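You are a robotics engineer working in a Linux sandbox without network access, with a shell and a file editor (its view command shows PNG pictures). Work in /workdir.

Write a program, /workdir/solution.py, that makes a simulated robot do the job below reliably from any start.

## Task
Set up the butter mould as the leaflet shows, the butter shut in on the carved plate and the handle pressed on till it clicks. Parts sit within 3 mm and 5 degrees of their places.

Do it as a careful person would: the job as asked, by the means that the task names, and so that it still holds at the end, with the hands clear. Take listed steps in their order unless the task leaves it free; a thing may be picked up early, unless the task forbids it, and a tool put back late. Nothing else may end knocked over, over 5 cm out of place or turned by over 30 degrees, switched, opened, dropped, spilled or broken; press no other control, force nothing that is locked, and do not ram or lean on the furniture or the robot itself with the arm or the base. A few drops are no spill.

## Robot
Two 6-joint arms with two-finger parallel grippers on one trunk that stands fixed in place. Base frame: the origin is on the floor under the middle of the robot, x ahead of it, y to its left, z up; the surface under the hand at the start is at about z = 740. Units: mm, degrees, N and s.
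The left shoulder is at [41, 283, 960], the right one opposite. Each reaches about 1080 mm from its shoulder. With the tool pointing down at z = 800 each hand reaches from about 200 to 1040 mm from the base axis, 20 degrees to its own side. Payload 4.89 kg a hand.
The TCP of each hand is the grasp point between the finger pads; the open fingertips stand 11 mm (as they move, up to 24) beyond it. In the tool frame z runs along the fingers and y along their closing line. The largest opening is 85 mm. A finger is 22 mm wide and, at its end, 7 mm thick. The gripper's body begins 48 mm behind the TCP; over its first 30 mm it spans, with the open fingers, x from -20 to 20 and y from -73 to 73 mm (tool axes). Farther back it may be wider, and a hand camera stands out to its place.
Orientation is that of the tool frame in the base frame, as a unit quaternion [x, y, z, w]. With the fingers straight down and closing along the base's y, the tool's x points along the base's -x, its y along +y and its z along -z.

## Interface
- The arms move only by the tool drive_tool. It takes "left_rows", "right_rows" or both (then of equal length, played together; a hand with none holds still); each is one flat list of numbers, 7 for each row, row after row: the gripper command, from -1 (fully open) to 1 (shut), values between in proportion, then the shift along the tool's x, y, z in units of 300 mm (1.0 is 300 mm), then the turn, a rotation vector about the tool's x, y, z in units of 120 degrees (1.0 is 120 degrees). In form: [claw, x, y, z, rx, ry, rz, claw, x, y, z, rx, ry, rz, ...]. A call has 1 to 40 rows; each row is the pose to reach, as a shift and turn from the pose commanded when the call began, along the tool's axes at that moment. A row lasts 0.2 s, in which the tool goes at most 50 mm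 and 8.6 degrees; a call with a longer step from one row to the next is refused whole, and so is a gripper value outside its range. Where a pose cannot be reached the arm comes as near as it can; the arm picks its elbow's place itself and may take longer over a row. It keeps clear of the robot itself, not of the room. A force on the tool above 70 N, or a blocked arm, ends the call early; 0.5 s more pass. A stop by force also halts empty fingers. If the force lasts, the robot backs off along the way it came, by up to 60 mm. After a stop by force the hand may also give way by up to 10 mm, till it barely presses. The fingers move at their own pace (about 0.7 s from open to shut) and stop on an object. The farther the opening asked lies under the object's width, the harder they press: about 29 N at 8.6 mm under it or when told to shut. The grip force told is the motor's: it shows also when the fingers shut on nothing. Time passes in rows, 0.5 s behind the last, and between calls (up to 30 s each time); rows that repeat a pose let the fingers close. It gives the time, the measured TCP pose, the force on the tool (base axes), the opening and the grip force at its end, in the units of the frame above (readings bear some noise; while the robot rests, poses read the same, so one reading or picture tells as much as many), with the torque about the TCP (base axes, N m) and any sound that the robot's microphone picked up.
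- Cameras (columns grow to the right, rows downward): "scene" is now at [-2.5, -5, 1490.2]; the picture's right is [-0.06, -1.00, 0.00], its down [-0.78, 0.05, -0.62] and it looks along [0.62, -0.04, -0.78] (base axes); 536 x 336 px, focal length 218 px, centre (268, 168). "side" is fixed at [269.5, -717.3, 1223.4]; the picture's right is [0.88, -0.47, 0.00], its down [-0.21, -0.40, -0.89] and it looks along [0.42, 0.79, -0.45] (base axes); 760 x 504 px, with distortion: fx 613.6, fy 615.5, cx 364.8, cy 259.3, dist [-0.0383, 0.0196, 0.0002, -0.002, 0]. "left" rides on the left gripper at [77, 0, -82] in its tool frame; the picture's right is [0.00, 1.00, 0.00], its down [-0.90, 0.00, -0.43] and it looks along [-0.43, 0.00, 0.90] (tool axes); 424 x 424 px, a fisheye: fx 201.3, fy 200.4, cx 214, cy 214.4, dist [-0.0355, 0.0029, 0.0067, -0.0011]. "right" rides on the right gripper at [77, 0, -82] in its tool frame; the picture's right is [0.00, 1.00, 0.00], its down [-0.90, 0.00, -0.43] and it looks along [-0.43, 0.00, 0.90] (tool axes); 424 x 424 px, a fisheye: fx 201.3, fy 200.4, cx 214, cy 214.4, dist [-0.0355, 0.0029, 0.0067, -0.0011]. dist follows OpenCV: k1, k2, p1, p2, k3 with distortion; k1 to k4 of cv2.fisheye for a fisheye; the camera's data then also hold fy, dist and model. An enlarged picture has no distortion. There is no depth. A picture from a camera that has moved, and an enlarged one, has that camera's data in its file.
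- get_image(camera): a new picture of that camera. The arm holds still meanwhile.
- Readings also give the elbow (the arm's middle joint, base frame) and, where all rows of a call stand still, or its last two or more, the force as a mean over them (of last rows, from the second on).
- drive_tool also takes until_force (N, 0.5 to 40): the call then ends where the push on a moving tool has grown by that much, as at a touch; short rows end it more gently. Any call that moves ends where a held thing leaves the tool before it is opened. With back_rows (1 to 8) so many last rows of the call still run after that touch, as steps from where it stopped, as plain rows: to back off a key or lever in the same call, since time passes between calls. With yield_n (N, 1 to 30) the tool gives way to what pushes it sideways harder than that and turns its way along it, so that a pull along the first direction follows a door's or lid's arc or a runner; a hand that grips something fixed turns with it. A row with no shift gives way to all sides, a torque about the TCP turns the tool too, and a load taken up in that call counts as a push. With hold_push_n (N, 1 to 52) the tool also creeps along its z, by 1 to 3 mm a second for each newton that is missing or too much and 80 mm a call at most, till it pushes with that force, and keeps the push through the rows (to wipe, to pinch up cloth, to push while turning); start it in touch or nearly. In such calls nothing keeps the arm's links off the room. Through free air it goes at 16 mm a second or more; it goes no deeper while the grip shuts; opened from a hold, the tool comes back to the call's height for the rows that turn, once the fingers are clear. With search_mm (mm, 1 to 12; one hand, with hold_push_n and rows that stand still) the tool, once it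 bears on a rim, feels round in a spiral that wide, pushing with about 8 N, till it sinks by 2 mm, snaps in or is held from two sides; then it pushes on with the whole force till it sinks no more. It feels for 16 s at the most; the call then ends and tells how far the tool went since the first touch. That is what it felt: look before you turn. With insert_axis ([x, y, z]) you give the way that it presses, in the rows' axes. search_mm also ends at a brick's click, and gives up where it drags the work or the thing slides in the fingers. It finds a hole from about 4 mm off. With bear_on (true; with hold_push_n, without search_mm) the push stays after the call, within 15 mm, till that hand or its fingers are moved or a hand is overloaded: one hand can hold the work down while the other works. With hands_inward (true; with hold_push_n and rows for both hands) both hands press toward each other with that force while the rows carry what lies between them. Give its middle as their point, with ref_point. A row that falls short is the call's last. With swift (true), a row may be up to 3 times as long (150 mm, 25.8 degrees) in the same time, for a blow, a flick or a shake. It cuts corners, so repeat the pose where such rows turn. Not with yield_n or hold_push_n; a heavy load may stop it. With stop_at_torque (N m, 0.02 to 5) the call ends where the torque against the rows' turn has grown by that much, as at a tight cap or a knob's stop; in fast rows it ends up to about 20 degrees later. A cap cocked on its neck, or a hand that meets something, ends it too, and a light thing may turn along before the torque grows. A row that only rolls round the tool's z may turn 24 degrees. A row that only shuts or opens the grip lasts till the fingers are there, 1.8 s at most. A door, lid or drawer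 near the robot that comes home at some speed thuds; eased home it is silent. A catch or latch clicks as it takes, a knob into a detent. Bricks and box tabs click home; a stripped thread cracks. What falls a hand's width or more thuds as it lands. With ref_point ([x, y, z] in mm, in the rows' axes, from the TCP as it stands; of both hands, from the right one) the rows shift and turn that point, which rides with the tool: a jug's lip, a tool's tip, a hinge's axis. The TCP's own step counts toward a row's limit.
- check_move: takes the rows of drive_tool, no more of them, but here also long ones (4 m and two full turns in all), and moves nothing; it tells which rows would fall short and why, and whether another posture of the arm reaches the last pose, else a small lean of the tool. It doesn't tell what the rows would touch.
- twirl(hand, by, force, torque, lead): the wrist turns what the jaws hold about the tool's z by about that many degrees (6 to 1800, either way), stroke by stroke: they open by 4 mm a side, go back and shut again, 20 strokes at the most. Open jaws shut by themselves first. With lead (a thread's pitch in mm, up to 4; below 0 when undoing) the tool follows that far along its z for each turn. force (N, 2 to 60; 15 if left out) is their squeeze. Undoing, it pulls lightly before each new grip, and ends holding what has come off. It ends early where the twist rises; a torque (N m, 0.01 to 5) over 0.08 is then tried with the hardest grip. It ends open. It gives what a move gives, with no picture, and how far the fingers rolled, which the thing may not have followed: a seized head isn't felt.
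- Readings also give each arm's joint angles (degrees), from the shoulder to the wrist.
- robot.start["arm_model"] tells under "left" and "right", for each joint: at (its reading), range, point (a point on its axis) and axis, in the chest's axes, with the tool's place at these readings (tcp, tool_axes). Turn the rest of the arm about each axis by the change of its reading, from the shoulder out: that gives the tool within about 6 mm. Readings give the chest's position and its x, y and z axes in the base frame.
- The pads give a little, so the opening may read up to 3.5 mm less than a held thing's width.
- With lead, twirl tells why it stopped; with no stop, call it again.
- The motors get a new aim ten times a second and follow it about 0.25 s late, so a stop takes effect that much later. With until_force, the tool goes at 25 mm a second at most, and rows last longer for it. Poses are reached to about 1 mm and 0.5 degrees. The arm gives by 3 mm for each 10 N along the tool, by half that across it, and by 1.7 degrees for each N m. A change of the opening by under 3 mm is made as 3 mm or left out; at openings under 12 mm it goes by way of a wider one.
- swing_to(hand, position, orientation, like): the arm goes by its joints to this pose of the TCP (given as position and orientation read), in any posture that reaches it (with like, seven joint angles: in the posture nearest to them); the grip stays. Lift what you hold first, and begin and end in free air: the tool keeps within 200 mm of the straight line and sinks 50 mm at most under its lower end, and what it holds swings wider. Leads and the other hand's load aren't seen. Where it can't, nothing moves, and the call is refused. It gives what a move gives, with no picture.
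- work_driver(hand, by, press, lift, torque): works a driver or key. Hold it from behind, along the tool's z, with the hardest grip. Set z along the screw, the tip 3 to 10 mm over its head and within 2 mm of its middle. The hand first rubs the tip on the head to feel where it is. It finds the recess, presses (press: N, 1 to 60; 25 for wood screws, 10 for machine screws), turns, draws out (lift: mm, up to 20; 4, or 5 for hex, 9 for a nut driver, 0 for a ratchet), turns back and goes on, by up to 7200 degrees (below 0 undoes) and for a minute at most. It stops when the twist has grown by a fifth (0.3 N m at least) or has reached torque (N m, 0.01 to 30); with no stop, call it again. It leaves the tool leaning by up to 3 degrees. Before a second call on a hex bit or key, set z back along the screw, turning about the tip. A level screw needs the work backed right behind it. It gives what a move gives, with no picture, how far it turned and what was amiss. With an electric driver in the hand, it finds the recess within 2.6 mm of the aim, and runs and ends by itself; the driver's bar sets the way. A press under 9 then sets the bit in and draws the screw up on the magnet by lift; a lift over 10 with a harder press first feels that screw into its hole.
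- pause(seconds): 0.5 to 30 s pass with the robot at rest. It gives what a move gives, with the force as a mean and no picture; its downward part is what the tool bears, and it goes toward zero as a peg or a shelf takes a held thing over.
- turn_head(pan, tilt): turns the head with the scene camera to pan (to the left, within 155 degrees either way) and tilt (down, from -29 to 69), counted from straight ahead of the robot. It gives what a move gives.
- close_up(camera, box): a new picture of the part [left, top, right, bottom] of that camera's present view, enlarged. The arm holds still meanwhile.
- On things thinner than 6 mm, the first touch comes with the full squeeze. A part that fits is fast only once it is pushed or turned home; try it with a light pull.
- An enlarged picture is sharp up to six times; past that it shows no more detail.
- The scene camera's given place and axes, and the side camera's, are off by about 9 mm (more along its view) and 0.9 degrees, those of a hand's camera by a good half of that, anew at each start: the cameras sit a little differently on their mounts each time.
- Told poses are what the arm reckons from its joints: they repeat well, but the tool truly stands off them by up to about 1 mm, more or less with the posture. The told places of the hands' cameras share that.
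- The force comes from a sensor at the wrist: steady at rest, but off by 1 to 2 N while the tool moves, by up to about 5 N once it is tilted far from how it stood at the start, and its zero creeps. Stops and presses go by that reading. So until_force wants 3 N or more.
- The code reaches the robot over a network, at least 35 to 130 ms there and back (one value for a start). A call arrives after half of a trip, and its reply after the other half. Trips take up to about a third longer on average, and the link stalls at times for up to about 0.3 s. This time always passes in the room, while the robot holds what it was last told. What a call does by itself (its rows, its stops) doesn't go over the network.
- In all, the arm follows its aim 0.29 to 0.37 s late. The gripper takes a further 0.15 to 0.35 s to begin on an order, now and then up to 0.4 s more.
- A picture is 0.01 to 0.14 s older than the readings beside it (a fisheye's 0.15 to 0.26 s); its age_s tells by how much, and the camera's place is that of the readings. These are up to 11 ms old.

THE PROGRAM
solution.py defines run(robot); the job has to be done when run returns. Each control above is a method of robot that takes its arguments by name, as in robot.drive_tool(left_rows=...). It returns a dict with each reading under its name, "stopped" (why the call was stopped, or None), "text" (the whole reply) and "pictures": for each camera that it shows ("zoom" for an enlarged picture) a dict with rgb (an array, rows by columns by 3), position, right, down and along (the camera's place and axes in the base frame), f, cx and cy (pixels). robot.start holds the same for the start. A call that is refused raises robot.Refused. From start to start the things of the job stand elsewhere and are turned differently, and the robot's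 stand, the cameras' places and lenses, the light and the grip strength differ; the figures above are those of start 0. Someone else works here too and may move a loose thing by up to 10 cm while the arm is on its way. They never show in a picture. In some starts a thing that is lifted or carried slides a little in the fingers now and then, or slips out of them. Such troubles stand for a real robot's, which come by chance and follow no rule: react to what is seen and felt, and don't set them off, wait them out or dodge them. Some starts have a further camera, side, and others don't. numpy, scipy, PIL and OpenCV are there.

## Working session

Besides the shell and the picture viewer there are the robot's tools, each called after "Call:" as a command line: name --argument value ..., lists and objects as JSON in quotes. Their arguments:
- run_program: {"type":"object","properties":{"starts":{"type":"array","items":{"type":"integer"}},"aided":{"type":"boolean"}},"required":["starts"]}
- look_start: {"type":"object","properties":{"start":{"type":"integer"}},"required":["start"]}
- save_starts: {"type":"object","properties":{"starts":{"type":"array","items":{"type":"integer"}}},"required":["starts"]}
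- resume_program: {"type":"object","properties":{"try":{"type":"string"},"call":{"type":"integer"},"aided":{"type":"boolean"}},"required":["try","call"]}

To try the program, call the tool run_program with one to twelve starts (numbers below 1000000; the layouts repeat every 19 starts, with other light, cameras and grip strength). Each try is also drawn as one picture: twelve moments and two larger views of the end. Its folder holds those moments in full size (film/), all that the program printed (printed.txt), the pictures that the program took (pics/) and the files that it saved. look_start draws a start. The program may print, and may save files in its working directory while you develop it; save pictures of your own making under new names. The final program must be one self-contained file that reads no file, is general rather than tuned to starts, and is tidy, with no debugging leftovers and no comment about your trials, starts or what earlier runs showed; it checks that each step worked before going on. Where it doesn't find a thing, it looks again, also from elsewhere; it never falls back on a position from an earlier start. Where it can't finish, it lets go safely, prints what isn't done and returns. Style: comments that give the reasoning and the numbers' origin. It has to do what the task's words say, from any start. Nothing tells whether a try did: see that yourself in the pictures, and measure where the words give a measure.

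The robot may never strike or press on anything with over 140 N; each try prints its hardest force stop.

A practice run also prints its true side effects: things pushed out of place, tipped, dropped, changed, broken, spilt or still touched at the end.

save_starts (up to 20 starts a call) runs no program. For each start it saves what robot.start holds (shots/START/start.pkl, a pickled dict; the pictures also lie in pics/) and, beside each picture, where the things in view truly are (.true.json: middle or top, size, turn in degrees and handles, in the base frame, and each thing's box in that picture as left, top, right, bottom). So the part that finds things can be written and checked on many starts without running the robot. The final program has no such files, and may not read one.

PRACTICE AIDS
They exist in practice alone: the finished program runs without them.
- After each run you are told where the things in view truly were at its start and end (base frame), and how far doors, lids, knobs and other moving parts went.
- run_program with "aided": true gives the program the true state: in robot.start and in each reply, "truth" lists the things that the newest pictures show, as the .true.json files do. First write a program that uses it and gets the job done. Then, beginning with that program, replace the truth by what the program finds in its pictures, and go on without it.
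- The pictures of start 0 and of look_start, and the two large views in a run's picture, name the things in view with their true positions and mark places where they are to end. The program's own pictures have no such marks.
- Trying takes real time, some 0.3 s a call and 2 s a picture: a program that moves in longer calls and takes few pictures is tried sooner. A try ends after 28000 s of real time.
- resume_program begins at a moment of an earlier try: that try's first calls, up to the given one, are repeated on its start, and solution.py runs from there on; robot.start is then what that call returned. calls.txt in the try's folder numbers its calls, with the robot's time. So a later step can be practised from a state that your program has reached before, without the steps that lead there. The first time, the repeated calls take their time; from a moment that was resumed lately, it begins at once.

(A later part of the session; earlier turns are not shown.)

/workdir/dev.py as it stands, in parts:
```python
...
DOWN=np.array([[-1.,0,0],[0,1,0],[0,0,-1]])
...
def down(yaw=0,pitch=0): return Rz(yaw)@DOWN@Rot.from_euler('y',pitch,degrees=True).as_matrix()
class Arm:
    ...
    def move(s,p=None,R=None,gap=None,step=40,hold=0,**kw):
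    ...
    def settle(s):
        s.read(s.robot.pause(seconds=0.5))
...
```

View /workdir/v/a.png

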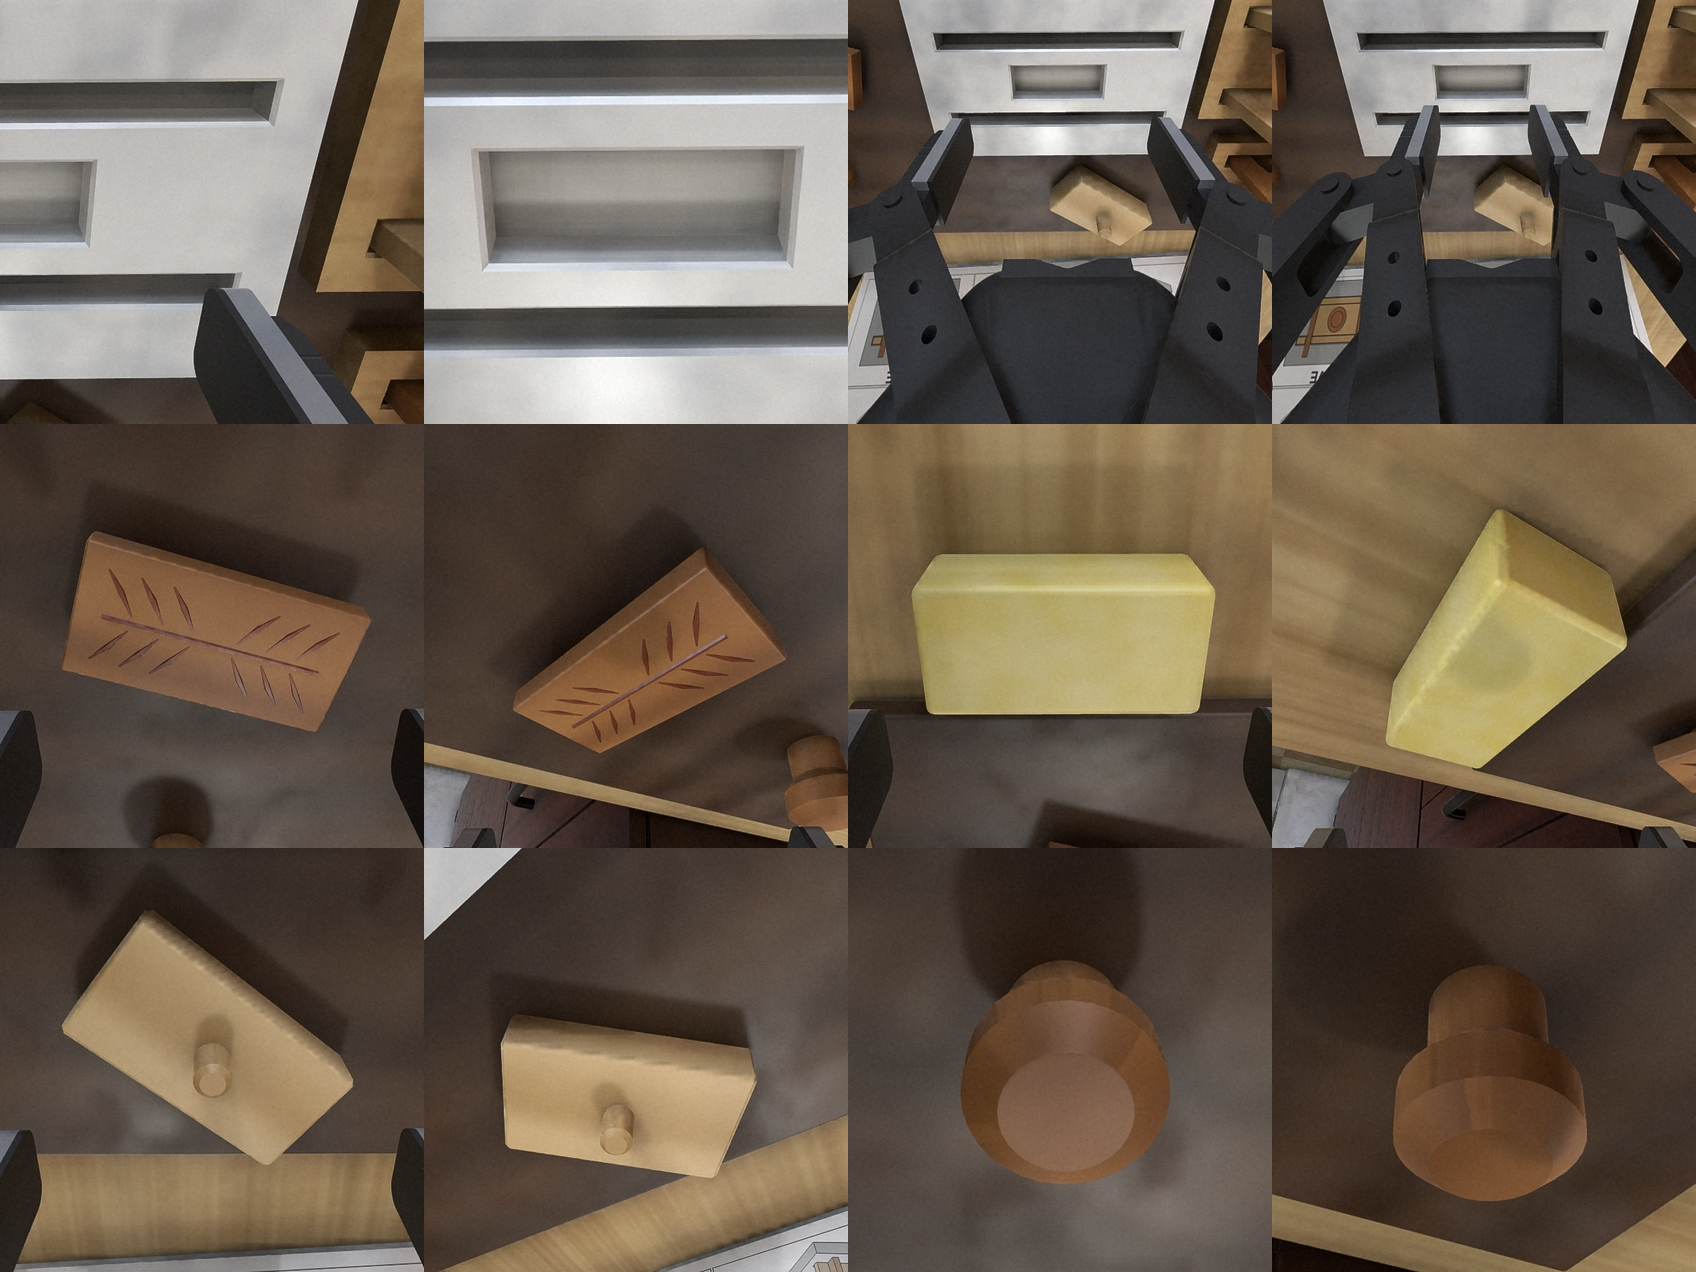

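```bash
cd /workdir
cat > solution.py <<'EOF'
import sys,time; sys.path.insert(0,'/workdir')
from dev import *
def run(robot):
    A=Arm(robot,'right')
    def sh(t): print(t,A.r['clock'],A.p,Rot.from_matrix(A.R@DOWN.T).as_euler('xyz',degrees=True).round(2))
    for tgt,R in (([585,-50,880],down(0)),([640,-150,860],down(60,-30)),([585,-50,880],down(90))):
        A.move(tgt,R); sh('move')
        for i in range(4): A.settle(); sh('  pause')
        A.move(hold=0); sh('null'); A.settle(); sh('  pause')
        A.move(hold=3); sh('null'); A.settle(); sh('  pause')
    for d in ([.3,0,0],)*4+([-.3,0,0],)*4+([0,.3,0],)*4+([0,-.3,0],)*4+([0,0,-1],)*4+([0,0,-5],)*2+([0,0,5],)*2:
        A.move(A.p+d); sh(d); A.settle(); sh('  pause')
EOF
```

```text
(no output)
```

Call:
run_program --starts '[0]'

```text
start 0: the program ran to its end; ended at 86 s after 75 calls; force stops 0; side effects: none; picture: runs/005_start0/film.png
truly, at the start (base frame, mm): carved plate middle [576.0, -236.0, 761.0], turned -107.0 degrees; long mould side middle [545.0, 150.0, 786.0], turned -90.0 degrees; short mould end middle [670.0, 150.0, 780.0], turned -90.0 degrees; long mould side middle [605.0, 150.0, 786.0], turned -90.0 degrees; short mould end middle [730.0, 150.0, 780.0], turned -90.0 degrees; cold butter pat middle [447.0, -267.0, 757.0], turned -90.0 degrees; mould presser middle [728.0, -9.0, 771.0], turned -129.0 degrees; presser handle middle [693.0, -252.0, 773.0], turned -82.0 degrees; grooved marble slab middle [585.0, -50.0, 765.0], turned -90.0 degrees; butter board middle [635.0, -50.0, 752.0], turned -90.0 degrees
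truly, at the end (base frame, mm): carved plate middle [576.0, -236.0, 761.0], turned -107.0 degrees; long mould side middle [545.0, 150.0, 786.0], turned -90.0 degrees; short mould end middle [670.0, 150.0, 780.0], turned -90.0 degrees; long mould side middle [605.0, 150.0, 786.0], turned -90.0 degrees; short mould end middle [730.0, 150.0, 780.0], turned -90.0 degrees; cold butter pat middle [447.0, -267.0, 757.0], turned -90.0 degrees; mould presser middle [728.0, -9.0, 771.0], turned -129.0 degrees; presser handle middle [693.0, -252.0, 773.0], turned -82.0 degrees; grooved marble slab middle [585.0, -50.0, 765.0], turned -90.0 degrees; butter board middle [635.0, -50.0, 752.0], turned -90.0 degrees; pastry board middle [630.0, -50.0, 534.0], turned -90.0 degrees; butter mould leaflet middle [954.0, -79.0, 873.0], turned -86.0 degrees
9.0e+01]
  pause 45.3 [585.8 -49.8 879.9] [ 2.4e-01 -8.0e-02  9.0e+01]
[-0.3, 0, 0] 46.3 [585.8 -49.8 879.9] [ 2.4e-01 -8.0e-02  9.0e+01]
  pause 47.4 [585.8 -49.8 879.9] [ 2.4e-01 -8.0e-02  9.0e+01]
[-0.3, 0, 0] 48.4 [585.8 -49.8 879.9] [ 2.4e-01 -8.0e-02  9.0e+01]
  pause 49.5 [585.8 -49.8 879.9] [ 2.4e-01 -8.0e-02  9.0e+01]
[-0.3, 0, 0] 50.5 [584.7 -49.7 879.6] [ 2.4e-01 -8.0e-02  9.0e+01]
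  pause 51.7 [584.7 -49.8 879.6] [ 2.4e-01 -8.0e-02  9.0e+01]
[0, 0.3, 0] 52.7 [584.7 -49.8 879.6] [ 2.4e-01 -8.0e-02  9.0e+01]
  pause 53.8 [584.7 -49.8 879.6] [ 2.4e-01 -8.0e-02  9.0e+01]
[0, 0.3, 0] 54.8 [584.7 -49.8 879.6] [ 2.4e-01 -8.0e-02  9.0e+01]
  pause 55.9 [584.7 -49.8 879.6] [ 2.4e-01 -8.0e-02  9.0e+01]
[0, 0.3, 0] 56.9 [584.7 -48.8 879.8] [ 2.4e-01 -8.0e-02  9.0e+01]
  pause 58.0 [584.7 -48.9 879.8] [ 2.4e-01 -8.0e-02  9.0e+01]
[0, 0.3, 0] 59.0 [584.7 -48.9 879.8] [ 2.4e-01 -8.0e-02  9.0e+01]
  pause 60.1 [584.7 -48.9 879.8] [ 2.4e-01 -8.0e-02  9.0e+01]
[0, -0.3, 0] 61.1 [584.7 -48.9 879.8] [ 2.4e-01 -8.0e-02  9.0e+01]
  pause 62.2 [584.7 -48.9 879.8] [ 2.4e-01 -8.0e-02  9.0e+01]
[0, -0.3, 0] 63.2 [584.7 -48.9 879.8] [ 2.4e-01 -8.0e-02  9.0e+01]
  pause 64.3 [584.7 -48.9 879.8] [ 2.4e-01 -8.0e-02  9.0e+01]
[0, -0.3, 0] 65.3 [584.8 -49.9 880. ] [ 2.4e-01 -8.0e-02  9.0e+01]
  pause 66.5 [584.8 -49.9 880. ] [ 2.4e-01 -8.0e-02  9.0e+01]
[0, -0.3, 0] 67.5 [584.8 -49.9 880. ] [ 2.4e-01 -8.0e-02  9.0e+01]
  pause 68.6 [584.8 -49.9 880. ] [ 2.4e-01 -8.0e-02  9.0e+01]
[0, 0, -1] 69.5 [584.8 -49.9 880. ] [ 2.4e-01 -8.0e-02  9.0e+01]
  pause 70.7 [584.8 -49.9 880. ] [ 2.4e-01 -8.0e-02  9.0e+01]
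[0, 0, -1] 71.7 [584.9 -50.  878.3] [ 2.4e-01 -8.0e-02  9.0e+01]
  pause 72.8 [584.9 -50.  878.3] [ 2.4e-01 -8.0e-02  9.0e+01]
[0, 0, -1] 73.8 [585.  -50.  877.3] [ 2.4e-01 -8.0e-02  9.0e+01]
  pause 74.9 [585.  -50.  877.3] [ 2.4e-01 -8.0e-02  9.0e+01]
[0, 0, -1] 75.9 [584.7 -49.8 876.1] [ 2.4e-01 -8.0e-02  9.0e+01]
  pause 77.0 [584.7 -49.8 876.1] [ 2.4e-01 -8.0e-02  9.0e+01]
[0, 0, -5] 78.0 [584.7 -49.9 871.1] [ 2.4e-01 -8.0e-02  9.0e+01]
  pause 79.1 [584.7 -49.9 871.2] [ 2.4e-01 -8.0e-02  9.0e+01]
[0, 0, -5] 80.1 [584.9 -49.9 866.2] [ 2.4e-01 -8.0e-02  9.0e+01]
  pause 81.2 [584.8 -50.  866.1] [ 2.4e-01 -8.0e-02  9.0e+01]
[0, 0, 5] 82.2 [584.8 -50.  871.3] [ 2.4e-01 -8.0e-02  9.0e+01]
  pause 83.3 [584.8 -50.  871.3] [ 2.4e-01 -8.0e-02  9.0e+01]
[0, 0, 5] 84.3 [584.7 -50.  876.6] [ 2.4e-01 -8.0e-02  9.0e+01]
  pause 85.5 [584.7 -50.  876.5] [ 2.4e-01 -8.0e-02  9.0e+01]
```

```bash
cd /workdir; cat runs/005_start0/printed.txt
```

```text
move 2.3 [584.5 -49.6 880.1] [-0.23  0.11 -0.11]
  pause 3.4 [584.7 -49.8 880.1] [ 0.    0.   -0.11]
  pause 4.6 [584.7 -49.8 880.1] [ 0.    0.   -0.11]
  pause 5.7 [584.7 -49.8 880.1] [ 0.    0.   -0.11]
  pause 6.8 [584.7 -49.8 880.1] [ 0.    0.   -0.11]
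null 7.8 [584.7 -49.8 880.1] [ 0.    0.   -0.11]
  pause 8.9 [584.7 -49.8 880.1] [ 0.    0.   -0.11]
null 10.5 [584.7 -49.8 880.1] [ 0.    0.   -0.11]
  pause 11.6 [584.7 -49.8 880.1] [ 0.    0.   -0.11]
move 14.2 [ 640.6 -149.9  859.8] [ -0.3  -30.01  60.38]
  pause 15.3 [ 640.6 -149.8  859.7] [ -0.3  -30.01  60.38]
  pause 16.4 [ 640.6 -149.8  859.8] [ -0.3  -30.01  60.38]
  pause 17.6 [ 640.6 -149.8  859.8] [ -0.3  -30.01  60.38]
  pause 18.7 [ 640.6 -149.8  859.8] [ -0.3  -30.01  60.38]
null 19.7 [ 640.6 -149.8  859.8] [ -0.3  -30.01  60.38]
  pause 20.8 [ 640.6 -149.8  859.8] [ -0.3  -30.01  60.38]
null 22.4 [ 640.6 -149.8  859.8] [ -0.3  -30.01  60.38]
  pause 23.5 [ 640.6 -149.8  859.8] [ -0.3  -30.01  60.38]
move 25.5 [584.8 -50.  880.1] [ 0.32  0.   90.  ]
  pause 26.6 [584.9 -49.9 880.8] [ 2.4e-01 -8.0e-02  9.0e+01]
  pause 27.7 [584.9 -49.9 880.8] [ 2.4e-01 -8.0e-02  9.0e+01]
  pause 28.8 [584.9 -49.9 880.8] [ 2.4e-01 -8.0e-02  9.0e+01]
  pause 29.9 [584.9 -49.9 880.8] [ 2.4e-01 -8.0e-02  9.0e+01]
null 30.9 [584.9 -49.9 880.8] [ 2.4e-01 -8.0e-02  9.0e+01]
  pause 32.0 [584.9 -49.9 880.8] [ 2.4e-01 -8.0e-02  9.0e+01]
null 33.6 [584.9 -49.9 880.8] [ 2.4e-01 -8.0e-02  9.0e+01]
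  pause 34.8 [584.9 -49.9 880.8] [ 2.4e-01 -8.0e-02  9.0e+01]
[0.3, 0, 0] 35.8 [584.9 -49.9 880.8] [ 2.4e-01 -8.0e-02  9.0e+01]
  pause 36.9 [584.9 -49.9 880.8] [ 2.4e-01 -8.0e-02  9.0e+01]
[0.3, 0, 0] 37.9 [585.9 -49.9 879.9] [ 2.4e-01 -8.0e-02  9.0e+01]
  pause 39.0 [585.8 -49.8 879.9] [ 2.4e-01 -8.0e-02  9.0e+01]
[0.3, 0, 0] 40.0 [585.8 -49.8 879.9] [ 2.4e-01 -8.0e-02  9.0e+01]
  pause 41.1 [585.8 -49.8 879.9] [ 2.4e-01 -8.0e-02  9.0e+01]
[0.3, 0, 0] 42.1 [585.8 -49.8 879.9] [ 2.4e-01 -8.0e-02  9.0e+01]
  pause 43.2 [585.8 -49.8 879.9] [ 2.4e-01 -8.0e-02  9.0e+01]
[-0.3, 0, 0] 44.2 [585.8 -49.8 879.9] [ 2.4e-01 -8.0e-02  9.0e+01]
  pause 45.3 [585.8 -49.8 879.9] [ 2.4e-01 -8.0e-02  9.0e+01]
[-0.3, 0, 0] 46.3 [585.8 -49.8 879.9] [ 2.4e-01 -8.0e-02  9.0e+01]
  pause 47.4 [585.8 -49.8 879.9] [ 2.4e-01 -8.0e-02  9.0e+01]
[-0.3, 0, 0] 48.4 [585.8 -49.8 879.9] [ 2.4e-01 -8.0e-02  9.0e+01]
  pause 49.5 [585.8 -49.8 879.9] [ 2.4e-01 -8.0e-02  9.0e+01]
[-0.3, 0, 0] 50.5 [584.7 -49.7 879.6] [ 2.4e-01 -8.0e-02  9.0e+01]
  pause 51.7 [584.7 -49.8 879.6] [ 2.4e-01 -8.0e-02  9.0e+01]
[0, 0.3, 0] 52.7 [584.7 -49.8 879.6] [ 2.4e-01 -8.0e-02  9.0e+01]
  pause 53.8 [584.7 -49.8 879.6] [ 2.4e-01 -8.0e-02  9.0e+01]
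[0, 0.3, 0] 54.8 [584.7 -49.8 879.6] [ 2.4e-01 -8.0e-02  9.0e+01]
  pause 55.9 [584.7 -49.8 879.6] [ 2.4e-01 -8.0e-02  9.0e+01]
[0, 0.3, 0] 56.9 [584.7 -48.8 879.8] [ 2.4e-01 -8.0e-02  9.0e+01]
  pause 58.0 [584.7 -48.9 879.8] [ 2.4e-01 -8.0e-02  9.0e+01]
[0, 0.3, 0] 59.0 [584.7 -48.9 879.8] [ 2.4e-01 -8.0e-02  9.0e+01]
  pause 60.1 [584.7 -48.9 879.8] [ 2.4e-01 -8.0e-02  9.0e+01]
[0, -0.3, 0] 61.1 [584.7 -48.9 879.8] [ 2.4e-01 -8.0e-02  9.0e+01]
  pause 62.2 [584.7 -48.9 879.8] [ 2.4e-01 -8.0e-02  9.0e+01]
[0, -0.3, 0] 63.2 [584.7 -48.9 879.8] [ 2.4e-01 -8.0e-02  9.0e+01]
  pause 64.3 [584.7 -48.9 879.8] [ 2.4e-01 -8.0e-02  9.0e+01]
[0, -0.3, 0] 65.3 [584.8 -49.9 880. ] [ 2.4e-01 -8.0e-02  9.0e+01]
  pause 66.5 [584.8 -49.9 880. ] [ 2.4e-01 -8.0e-02  9.0e+01]
[0, -0.3, 0] 67.5 [584.8 -49.9 880. ] [ 2.4e-01 -8.0e-02  9.0e+01]
  pause 68.6 [584.8 -49.9 880. ] [ 2.4e-01 -8.0e-02  9.0e+01]
[0, 0, -1] 69.5 [584.8 -49.9 880. ] [ 2.4e-01 -8.0e-02  9.0e+01]
  pause 70.7 [584.8 -49.9 880. ] [ 2.4e-01 -8.0e-02  9.0e+01]
[0, 0, -1] 71.7 [584.9 -50.  878.3] [ 2.4e-01 -8.0e-02  9.0e+01]
  pause 72.8 [584.9 -50.  878.3] [ 2.4e-01 -8.0e-02  9.0e+01]
[0, 0, -1] 73.8 [585.  -50.  877.3] [ 2.4e-01 -8.0e-02  9.0e+01]
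  pause 74.9 [585.  -50.  877.3] [ 2.4e-01 -8.0e-02  9.0e+01]
[0, 0, -1] 75.9 [584.7 -49.8 876.1] [ 2.4e-01 -8.0e-02  9.0e+01]
  pause 77.0 [584.7 -49.8 876.1] [ 2.4e-01 -8.0e-02  9.0e+01]
[0, 0, -5] 78.0 [584.7 -49.9 871.1] [ 2.4e-01 -8.0e-02  9.0e+01]
  pause 79.1 [584.7 -49.9 871.2] [ 2.4e-01 -8.0e-02  9.0e+01]
[0, 0, -5] 80.1 [584.9 -49.9 866.2] [ 2.4e-01 -8.0e-02  9.0e+01]
  pause 81.2 [584.8 -50.  866.1] [ 2.4e-01 -8.0e-02  9.0e+01]
[0, 0, 5] 82.2 [584.8 -50.  871.3] [ 2.4e-01 -8.0e-02  9.0e+01]
  pause 83.3 [584.8 -50.  871.3] [ 2.4e-01 -8.0e-02  9.0e+01]
[0, 0, 5] 84.3 [584.7 -50.  876.6] [ 2.4e-01 -8.0e-02  9.0e+01]
  pause 85.5 [584.7 -50.  876.5] [ 2.4e-01 -8.0e-02  9.0e+01]
```

```bash
cd /workdir
cat > vis0.py <<'EOF'
import numpy as np, cv2
from scipy.spatial.transform import Rotation as Rot
def pose(p=(0,0,0),R=np.eye(3)):
    T=np.eye(4); T[:3,:3]=R; T[:3,3]=p; return T
def twist(x): return pose(x[:3],Rot.from_rotvec(x[3:]).as_matrix())
def yaw(a): return Rot.from_euler('z',a,degrees=True).as_matrix()
def app(T,P): return P@T[:3,:3].T+T[:3,3]
inv=np.linalg.inv
def campose(p):
    R=np.array([p['right'],p['down'],p['along']]).T; u,_,v=np.linalg.svd(R); return pose(p['position'],u@v)
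def proj(p,T,P):
    q=app(inv(T),P); return q[:,:2]/q[:,2:]*p['f']+[p['cx'],p['cy']]
def segs(S,step=4,margin=2):
    P=[];D=[]
    for a,b in S:
        a=np.array(a,float);b=np.array(b,float);L=np.linalg.norm(b-a);n=max(1,int((L-2*margin)/step))
        t=np.linspace(margin,L-margin,n) if n>1 else np.array([L/2])
        P.append(a+np.outer(t/L,b-a));D.append(np.tile((b-a)/L,(len(t),1)))
    return np.vstack(P),np.vstack(D)
def rect(x0,x1,y0,y1,z):
    c=[(x0,y0,z),(x1,y0,z),(x1,y1,z),(x0,y1,z)]; return [(c[i],c[(i+1)%4]) for i in range(4)]
def search(img,uv,n,R):
    s=np.arange(-R,R+.01,.5); t=np.c_[-n[:,1],n[:,0]]
    pr=0
    for k in (-2,-1,0,1,2):
        xy=(uv+k*t)[:,None]+s[None,:,None]*n[:,None]
        pr=pr+cv2.remap(img,xy[...,0].astype('f4'),xy[...,1].astype('f4'),cv2.INTER_CUBIC,borderMode=cv2.BORDER_REPLICATE)/5
    g=np.linalg.norm(pr[:,2:]-pr[:,:-2],axis=2); s=s[1:-1]
    w=g*np.exp(-.5*(s/(R*.7))**2); i=np.clip(w[:,1:-1].argmax(1)+1,1,len(s)-2); k=np.arange(len(uv))
    for _ in range(3): i=np.clip(i+np.sign(np.where(np.maximum(g[k,i+1],g[k,i-1])>g[k,i],g[k,i+1]-g[k,i-1],0)).astype(int),1,len(s)-2)
    a,b,c=g[k,i-1],g[k,i],g[k,i+1]; d=np.clip(.5*(a-c)/np.minimum(a-2*b+c,-1e-6),-1,1)
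    return s[i]+d*.5,b
EOF
cat > t1.py <<'EOF'
from vis0 import *
import pickle,sys
from scipy.optimize import least_squares
o=pickle.load(open('runs/004_start0/out.pkl','rb'))
MOUNT=pose([77,0,-82],campose(dict(position=0,right=[0,1,0],down=[-.9028,0,-.43],along=[-.43,0,.9028]))[:3,:3])
for hand in('right','left'):
  for mode in ('cam','tool'):
    V=[x for x in o if x['tag']=='slab' and x['hand']==hand]
    for v in V:
        v['T']=campose(v['pic']); v['img']=cv2.GaussianBlur(v['pic']['rgb'].astype('f4'),(0,0),.7)
        off=v['T'][:3,3]-(v['p']+v['T'][:3,:3]@MOUNT[:3,:3].T@MOUNT[:3,3])
        if mode=='tool': v['T'][:3,3]-=off; print(off.round(2),end=' ')
    top=rect(-62.5,62.5,-90,90,0); bot=rect(-62.5,62.5,-90,90,-26)
    N=np.array([[0,-1,0],[1,0,0],[0,1,0],[-1,0,0]])
    x=np.zeros(11)
    def poses(x): return twist(x[:6]),pose(np.array([585,-50,778])+x[6:9],yaw(x[9]))
    for R in (20,12,8,5,3,3,2):
        obs=[]
        for v in V:
            dC,S=poses(x); C=v['T']@dC; c=app(inv(S),C[:3,3])
            E=[]
            for i in range(4):
                E.append(top[i])
                if (c-top[i][0])@N[i]>10: E.append(bot[i])
            P,D=segs(E); uv=proj(v['pic'],C,app(S,P)); t=proj(v['pic'],C,app(S,P+D))-uv; t/=np.linalg.norm(t,axis=1)[:,None]; n=np.c_[-t[:,1],t[:,0]]
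            d,g=search(v['img'],uv,n,R); ok=(g>8)&(uv.min(1)>3)&(uv.max(1)<420)
            obs.append((v,P[ok],n[ok],(uv+d[:,None]*n)[ok]))
        def res(x,cat=True):
            dC,S=poses(x); r=[((proj(dict(v['pic'],f=v['pic']['f']*(1+0*x[10])),v['T']@dC,app(S,P))-q)*n).sum(1) for v,P,n,q in obs]
            return np.concatenate(r) if cat else r
        x=least_squares(res,x,loss='cauchy',f_scale=R/5).x
    print('\n',hand,mode,x[:3].round(2),np.degrees(x[3:6]).round(3),x[6:].round(3),[round(float(np.median(abs(r))),2) for r in res(x,False)])
    pickle.dump(x,open(f'cal_{hand}_{mode}.pkl','wb'))
EOF
python3 t1.py
```

```text
 right cam [-3.03  1.72 -1.61] [0.942 0.398 0.257] [-0.916 -1.828 -0.341 -0.09   0.   ] [0.32, 0.08, 0.1, 0.24, 0.12, 0.06, 0.09, 0.1]
[-0.22 -1.3  -0.92] [-0.71 -1.06 -1.07] [-0.54 -1.36 -1.13] [-0.67 -0.72 -1.15] [-0.46 -0.98 -1.1 ] [-0.61 -1.21 -1.12] [-0.61 -0.97 -1.12] [-0.37 -1.48 -1.18] 
 right tool [-2.72  1.22 -1.28] [0.814 0.337 0.277] [-0.287 -0.602  0.441 -0.126  0.   ] [0.12, 0.05, 0.09, 0.1, 0.14, 0.04, 0.08, 0.09]

 left cam [ 2.05  6.36 -3.29] [ 0.464 -0.104 -0.215] [-0.643  0.219  1.936  0.27   0.   ] [0.09, 0.19, 0.48, 0.29, 0.07]
[-0.71  0.19  0.63] [-0.53  0.59  0.86] [-1.3   0.47  0.43] [-0.17  0.06  0.69] [-0.28  0.24  0.81] 
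 left tool [ 2.8   6.96 -2.95] [ 0.583 -0.333  0.015] [ 0.    -0.087  1.127 -0.064  0.   ] [0.14, 0.16, 0.14, 0.12, 0.04]
```

```bash
cd /workdir; cat > t2.py <<'EOF'
from vis0 import *
import pickle,sys
o=pickle.load(open('runs/004_start0/out.pkl','rb'))
MOUNT=pose([77,0,-82],campose(dict(position=0,right=[0,1,0],down=[-.9028,0,-.43],along=[-.43,0,.9028]))[:3,:3])
S={}
for v in o:
    x=pickle.load(open(f"cal_{v['hand']}_tool.pkl",'rb'))
    v['T']=campose(v['pic']); v['img']=cv2.GaussianBlur(v['pic']['rgb'].astype('f4'),(0,0),.6)
    v['T'][:3,3]=v['p']+v['T'][:3,:3]@MOUNT[:3,:3].T@MOUNT[:3,3]
    v['tool']=pose(v['p'],v['T'][:3,:3]@MOUNT[:3,:3].T)
    v['C']=v['T']@twist(x[:6]); v['S']=pose(np.array([585,-50,778])+x[6:9],yaw(x[9]))
def peaks(v,F,a,b,w,thr=3):
    a=np.array(a,float);b=np.array(b,float);L=np.linalg.norm(b-a);t=np.arange(0,L,.05)
    pr=0
    for k in np.linspace(-1,1,15):
        uv=proj(v['pic'],v['C'],app(F,a+np.outer(t/L,b-a)+k*np.array(w)))
        pr=pr+cv2.remap(v['img'],uv[None,:,0].astype('f4'),uv[None,:,1].astype('f4'),cv2.INTER_CUBIC)[0]/15
    g=np.linalg.norm(pr[6:]-pr[:-6],axis=1); ax=np.abs(b-a).argmax()
    from scipy.signal import find_peaks
    i,_=find_peaks(g,height=thr,prominence=thr*.6)
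    return [(round(float(a[ax]+(b-a)[ax]/L*t[k+3]),2),int(g[k])) for k in i]
if __name__=='__main__':
    for k in (10,8,9):
        v=o[k]; print(v['tag'],app(inv(v['S']),v['C'][:3,3]).round(1))
        y={10:0,8:50,9:-50}[k]
        print(' x',peaks(v,v['S'],(-40,y,0),(40,y,0),(0,8,0)))
        if k==10: print(' y',peaks(v,v['S'],(0,-35,0),(0,35,0),(3,0,0)))
        else: print(' y',peaks(v,v['S'],(-29,y*1.4,0),(-29,y*1.9,0),(1.5,0,0)))
    # rectified walls
    from PIL import Image
    def rectify(v,F,org,ex,ey,w,h,s):
        g=np.stack(np.meshgrid(np.arange(w*s)/s,np.arange(h*s)/s),-1).reshape(-1,2)
        uv=proj(v['pic'],v['C'],app(F,np.array(org)+g[:,:1]*ex+g[:,1:]*ey)).reshape(h*s,w*s,2).astype('f4')
        im=cv2.remap(v['pic']['rgb'],uv[...,0],uv[...,1],cv2.INTER_CUBIC)
        im[::10*s,::4]=(0,255,0); im[::4,::10*s]=(0,255,0)
        return im
    v=o[38]; a=rectify(v,v['S'],(-45,290,50),(0,-1,0),(0,0,-1),180,80,5)
    v=o[42]; b=rectify(v,v['S'],(80,290,50),(0,-1,0),(0,0,-1),180,80,5)
    v=o[35]; c=rectify(v,v['S'],(-70,290,42),(0,-1,0),(1,0,0),180,60,5)
    Image.fromarray(np.vstack([a,b,c])).save('v/a.png')
    v=o[35]; print(peaks(v,v['S'],(-40,110,42),(-40,290,42),(2,0,0),2))
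    v=o[38]; print(peaks(v,v['S'],(-45,110,30),(-45,290,30),(0,0,4),1.5))
    v=o[42]; print(peaks(v,v['S'],(80,130,-7),(80,270,-7),(0,0,4),1.5))
EOF
python3 t2.py
```

```text
pocket [-76.4  -1.6 143.5]
 x [(-35.4, 41), (-35.0, 5), (-34.55, 142), (-34.05, 5), (-31.2, 7), (-30.4, 3), (-27.6, 23), (-25.1, 18), (-24.5, 27), (-23.9, 133), (-23.4, 9), (-22.2, 52), (-13.6, 33), (-12.9, 53), (-12.4, 10), (-10.25, 6), (-8.5, 3), (-7.65, 3), (-4.0, 3), (-2.05, 11), (2.7, 5), (4.15, 5), (5.85, 8), (9.35, 22), (11.95, 46), (14.0, 18), (22.05, 3), (22.9, 131), (23.55, 4), (24.1, 3), (25.95, 9), (30.85, 8), (32.65, 20), (33.65, 50), (35.8, 64)]
 y [(-31.7, 31), (-30.75, 5), (-30.2, 81), (-29.05, 5), (-28.25, 32), (-27.65, 5), (-26.65, 5), (-25.7, 4), (25.05, 4), (25.95, 6), (27.35, 7), (28.2, 35), (30.45, 57), (30.9, 3), (31.9, 52)]
slabL [-76.4  -1.6 143.5]
 x [(-35.45, 31), (-34.6, 105), (-33.95, 3), (-31.25, 7), (-27.6, 18), (-25.05, 22), (-24.0, 86), (-23.3, 7), (-22.35, 21), (22.8, 99), (23.6, 5), (30.8, 10), (33.4, 60), (34.25, 4), (35.5, 5)]
 y [(74.9, 94), (75.45, 4), (76.75, 40), (83.55, 3), (84.95, 3), (89.45, 7), (90.0, 150)]
slabR [-76.4  -1.6 143.5]
 x [(-35.4, 20), (-34.55, 92), (-33.95, 4), (-31.2, 3), (-27.55, 22), (-25.15, 10), (-23.9, 80), (-22.15, 20), (22.9, 92), (25.9, 4), (31.05, 9), (32.15, 10), (33.5, 40), (34.7, 8), (35.75, 6)]
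 y [(-73.9, 4), (-74.9, 112), (-75.5, 6), (-76.7, 8), (-85.3, 3), (-89.4, 6), (-90.0, 118), (-90.6, 5)]
[(111.45, 3), (114.5, 3), (115.65, 69), (121.55, 3), (125.6, 58), (126.7, 3), (141.85, 9), (143.7, 3), (144.65, 39), (147.4, 3), (151.8, 5), (154.2, 3), (155.15, 45), (156.65, 9), (243.55, 16), (245.05, 24), (247.9, 2), (253.25, 4), (255.6, 26), (258.35, 11), (274.0, 3), (276.9, 3), (282.85, 4), (283.95, 3), (286.15, 2)]
[(114.0, 10), (116.35, 10), (119.1, 11), (123.85, 3), (125.15, 48), (126.45, 4), (143.55, 30), (148.75, 1), (150.0, 21), (153.3, 4), (154.7, 38), (155.95, 3), (233.55, 1), (245.6, 36), (250.6, 4), (256.7, 26), (275.2, 3), (284.4, 1), (285.9, 4)]
[(135.35, 8), (137.0, 9), (137.85, 9), (140.95, 1), (145.0, 2), (147.3, 7), (148.5, 21), (153.6, 2), (165.3, 6), (166.45, 3), (169.7, 8), (172.4, 3), (176.65, 13), (223.0, 3), (223.75, 15), (224.65, 2), (225.4, 1), (228.75, 1), (230.4, 2), (231.25, 11), (233.75, 3), (234.5, 2), (235.15, 3), (246.7, 1), (251.9, 13), (253.3, 10), (255.8, 2), (262.6, 7), (265.05, 7)]
```

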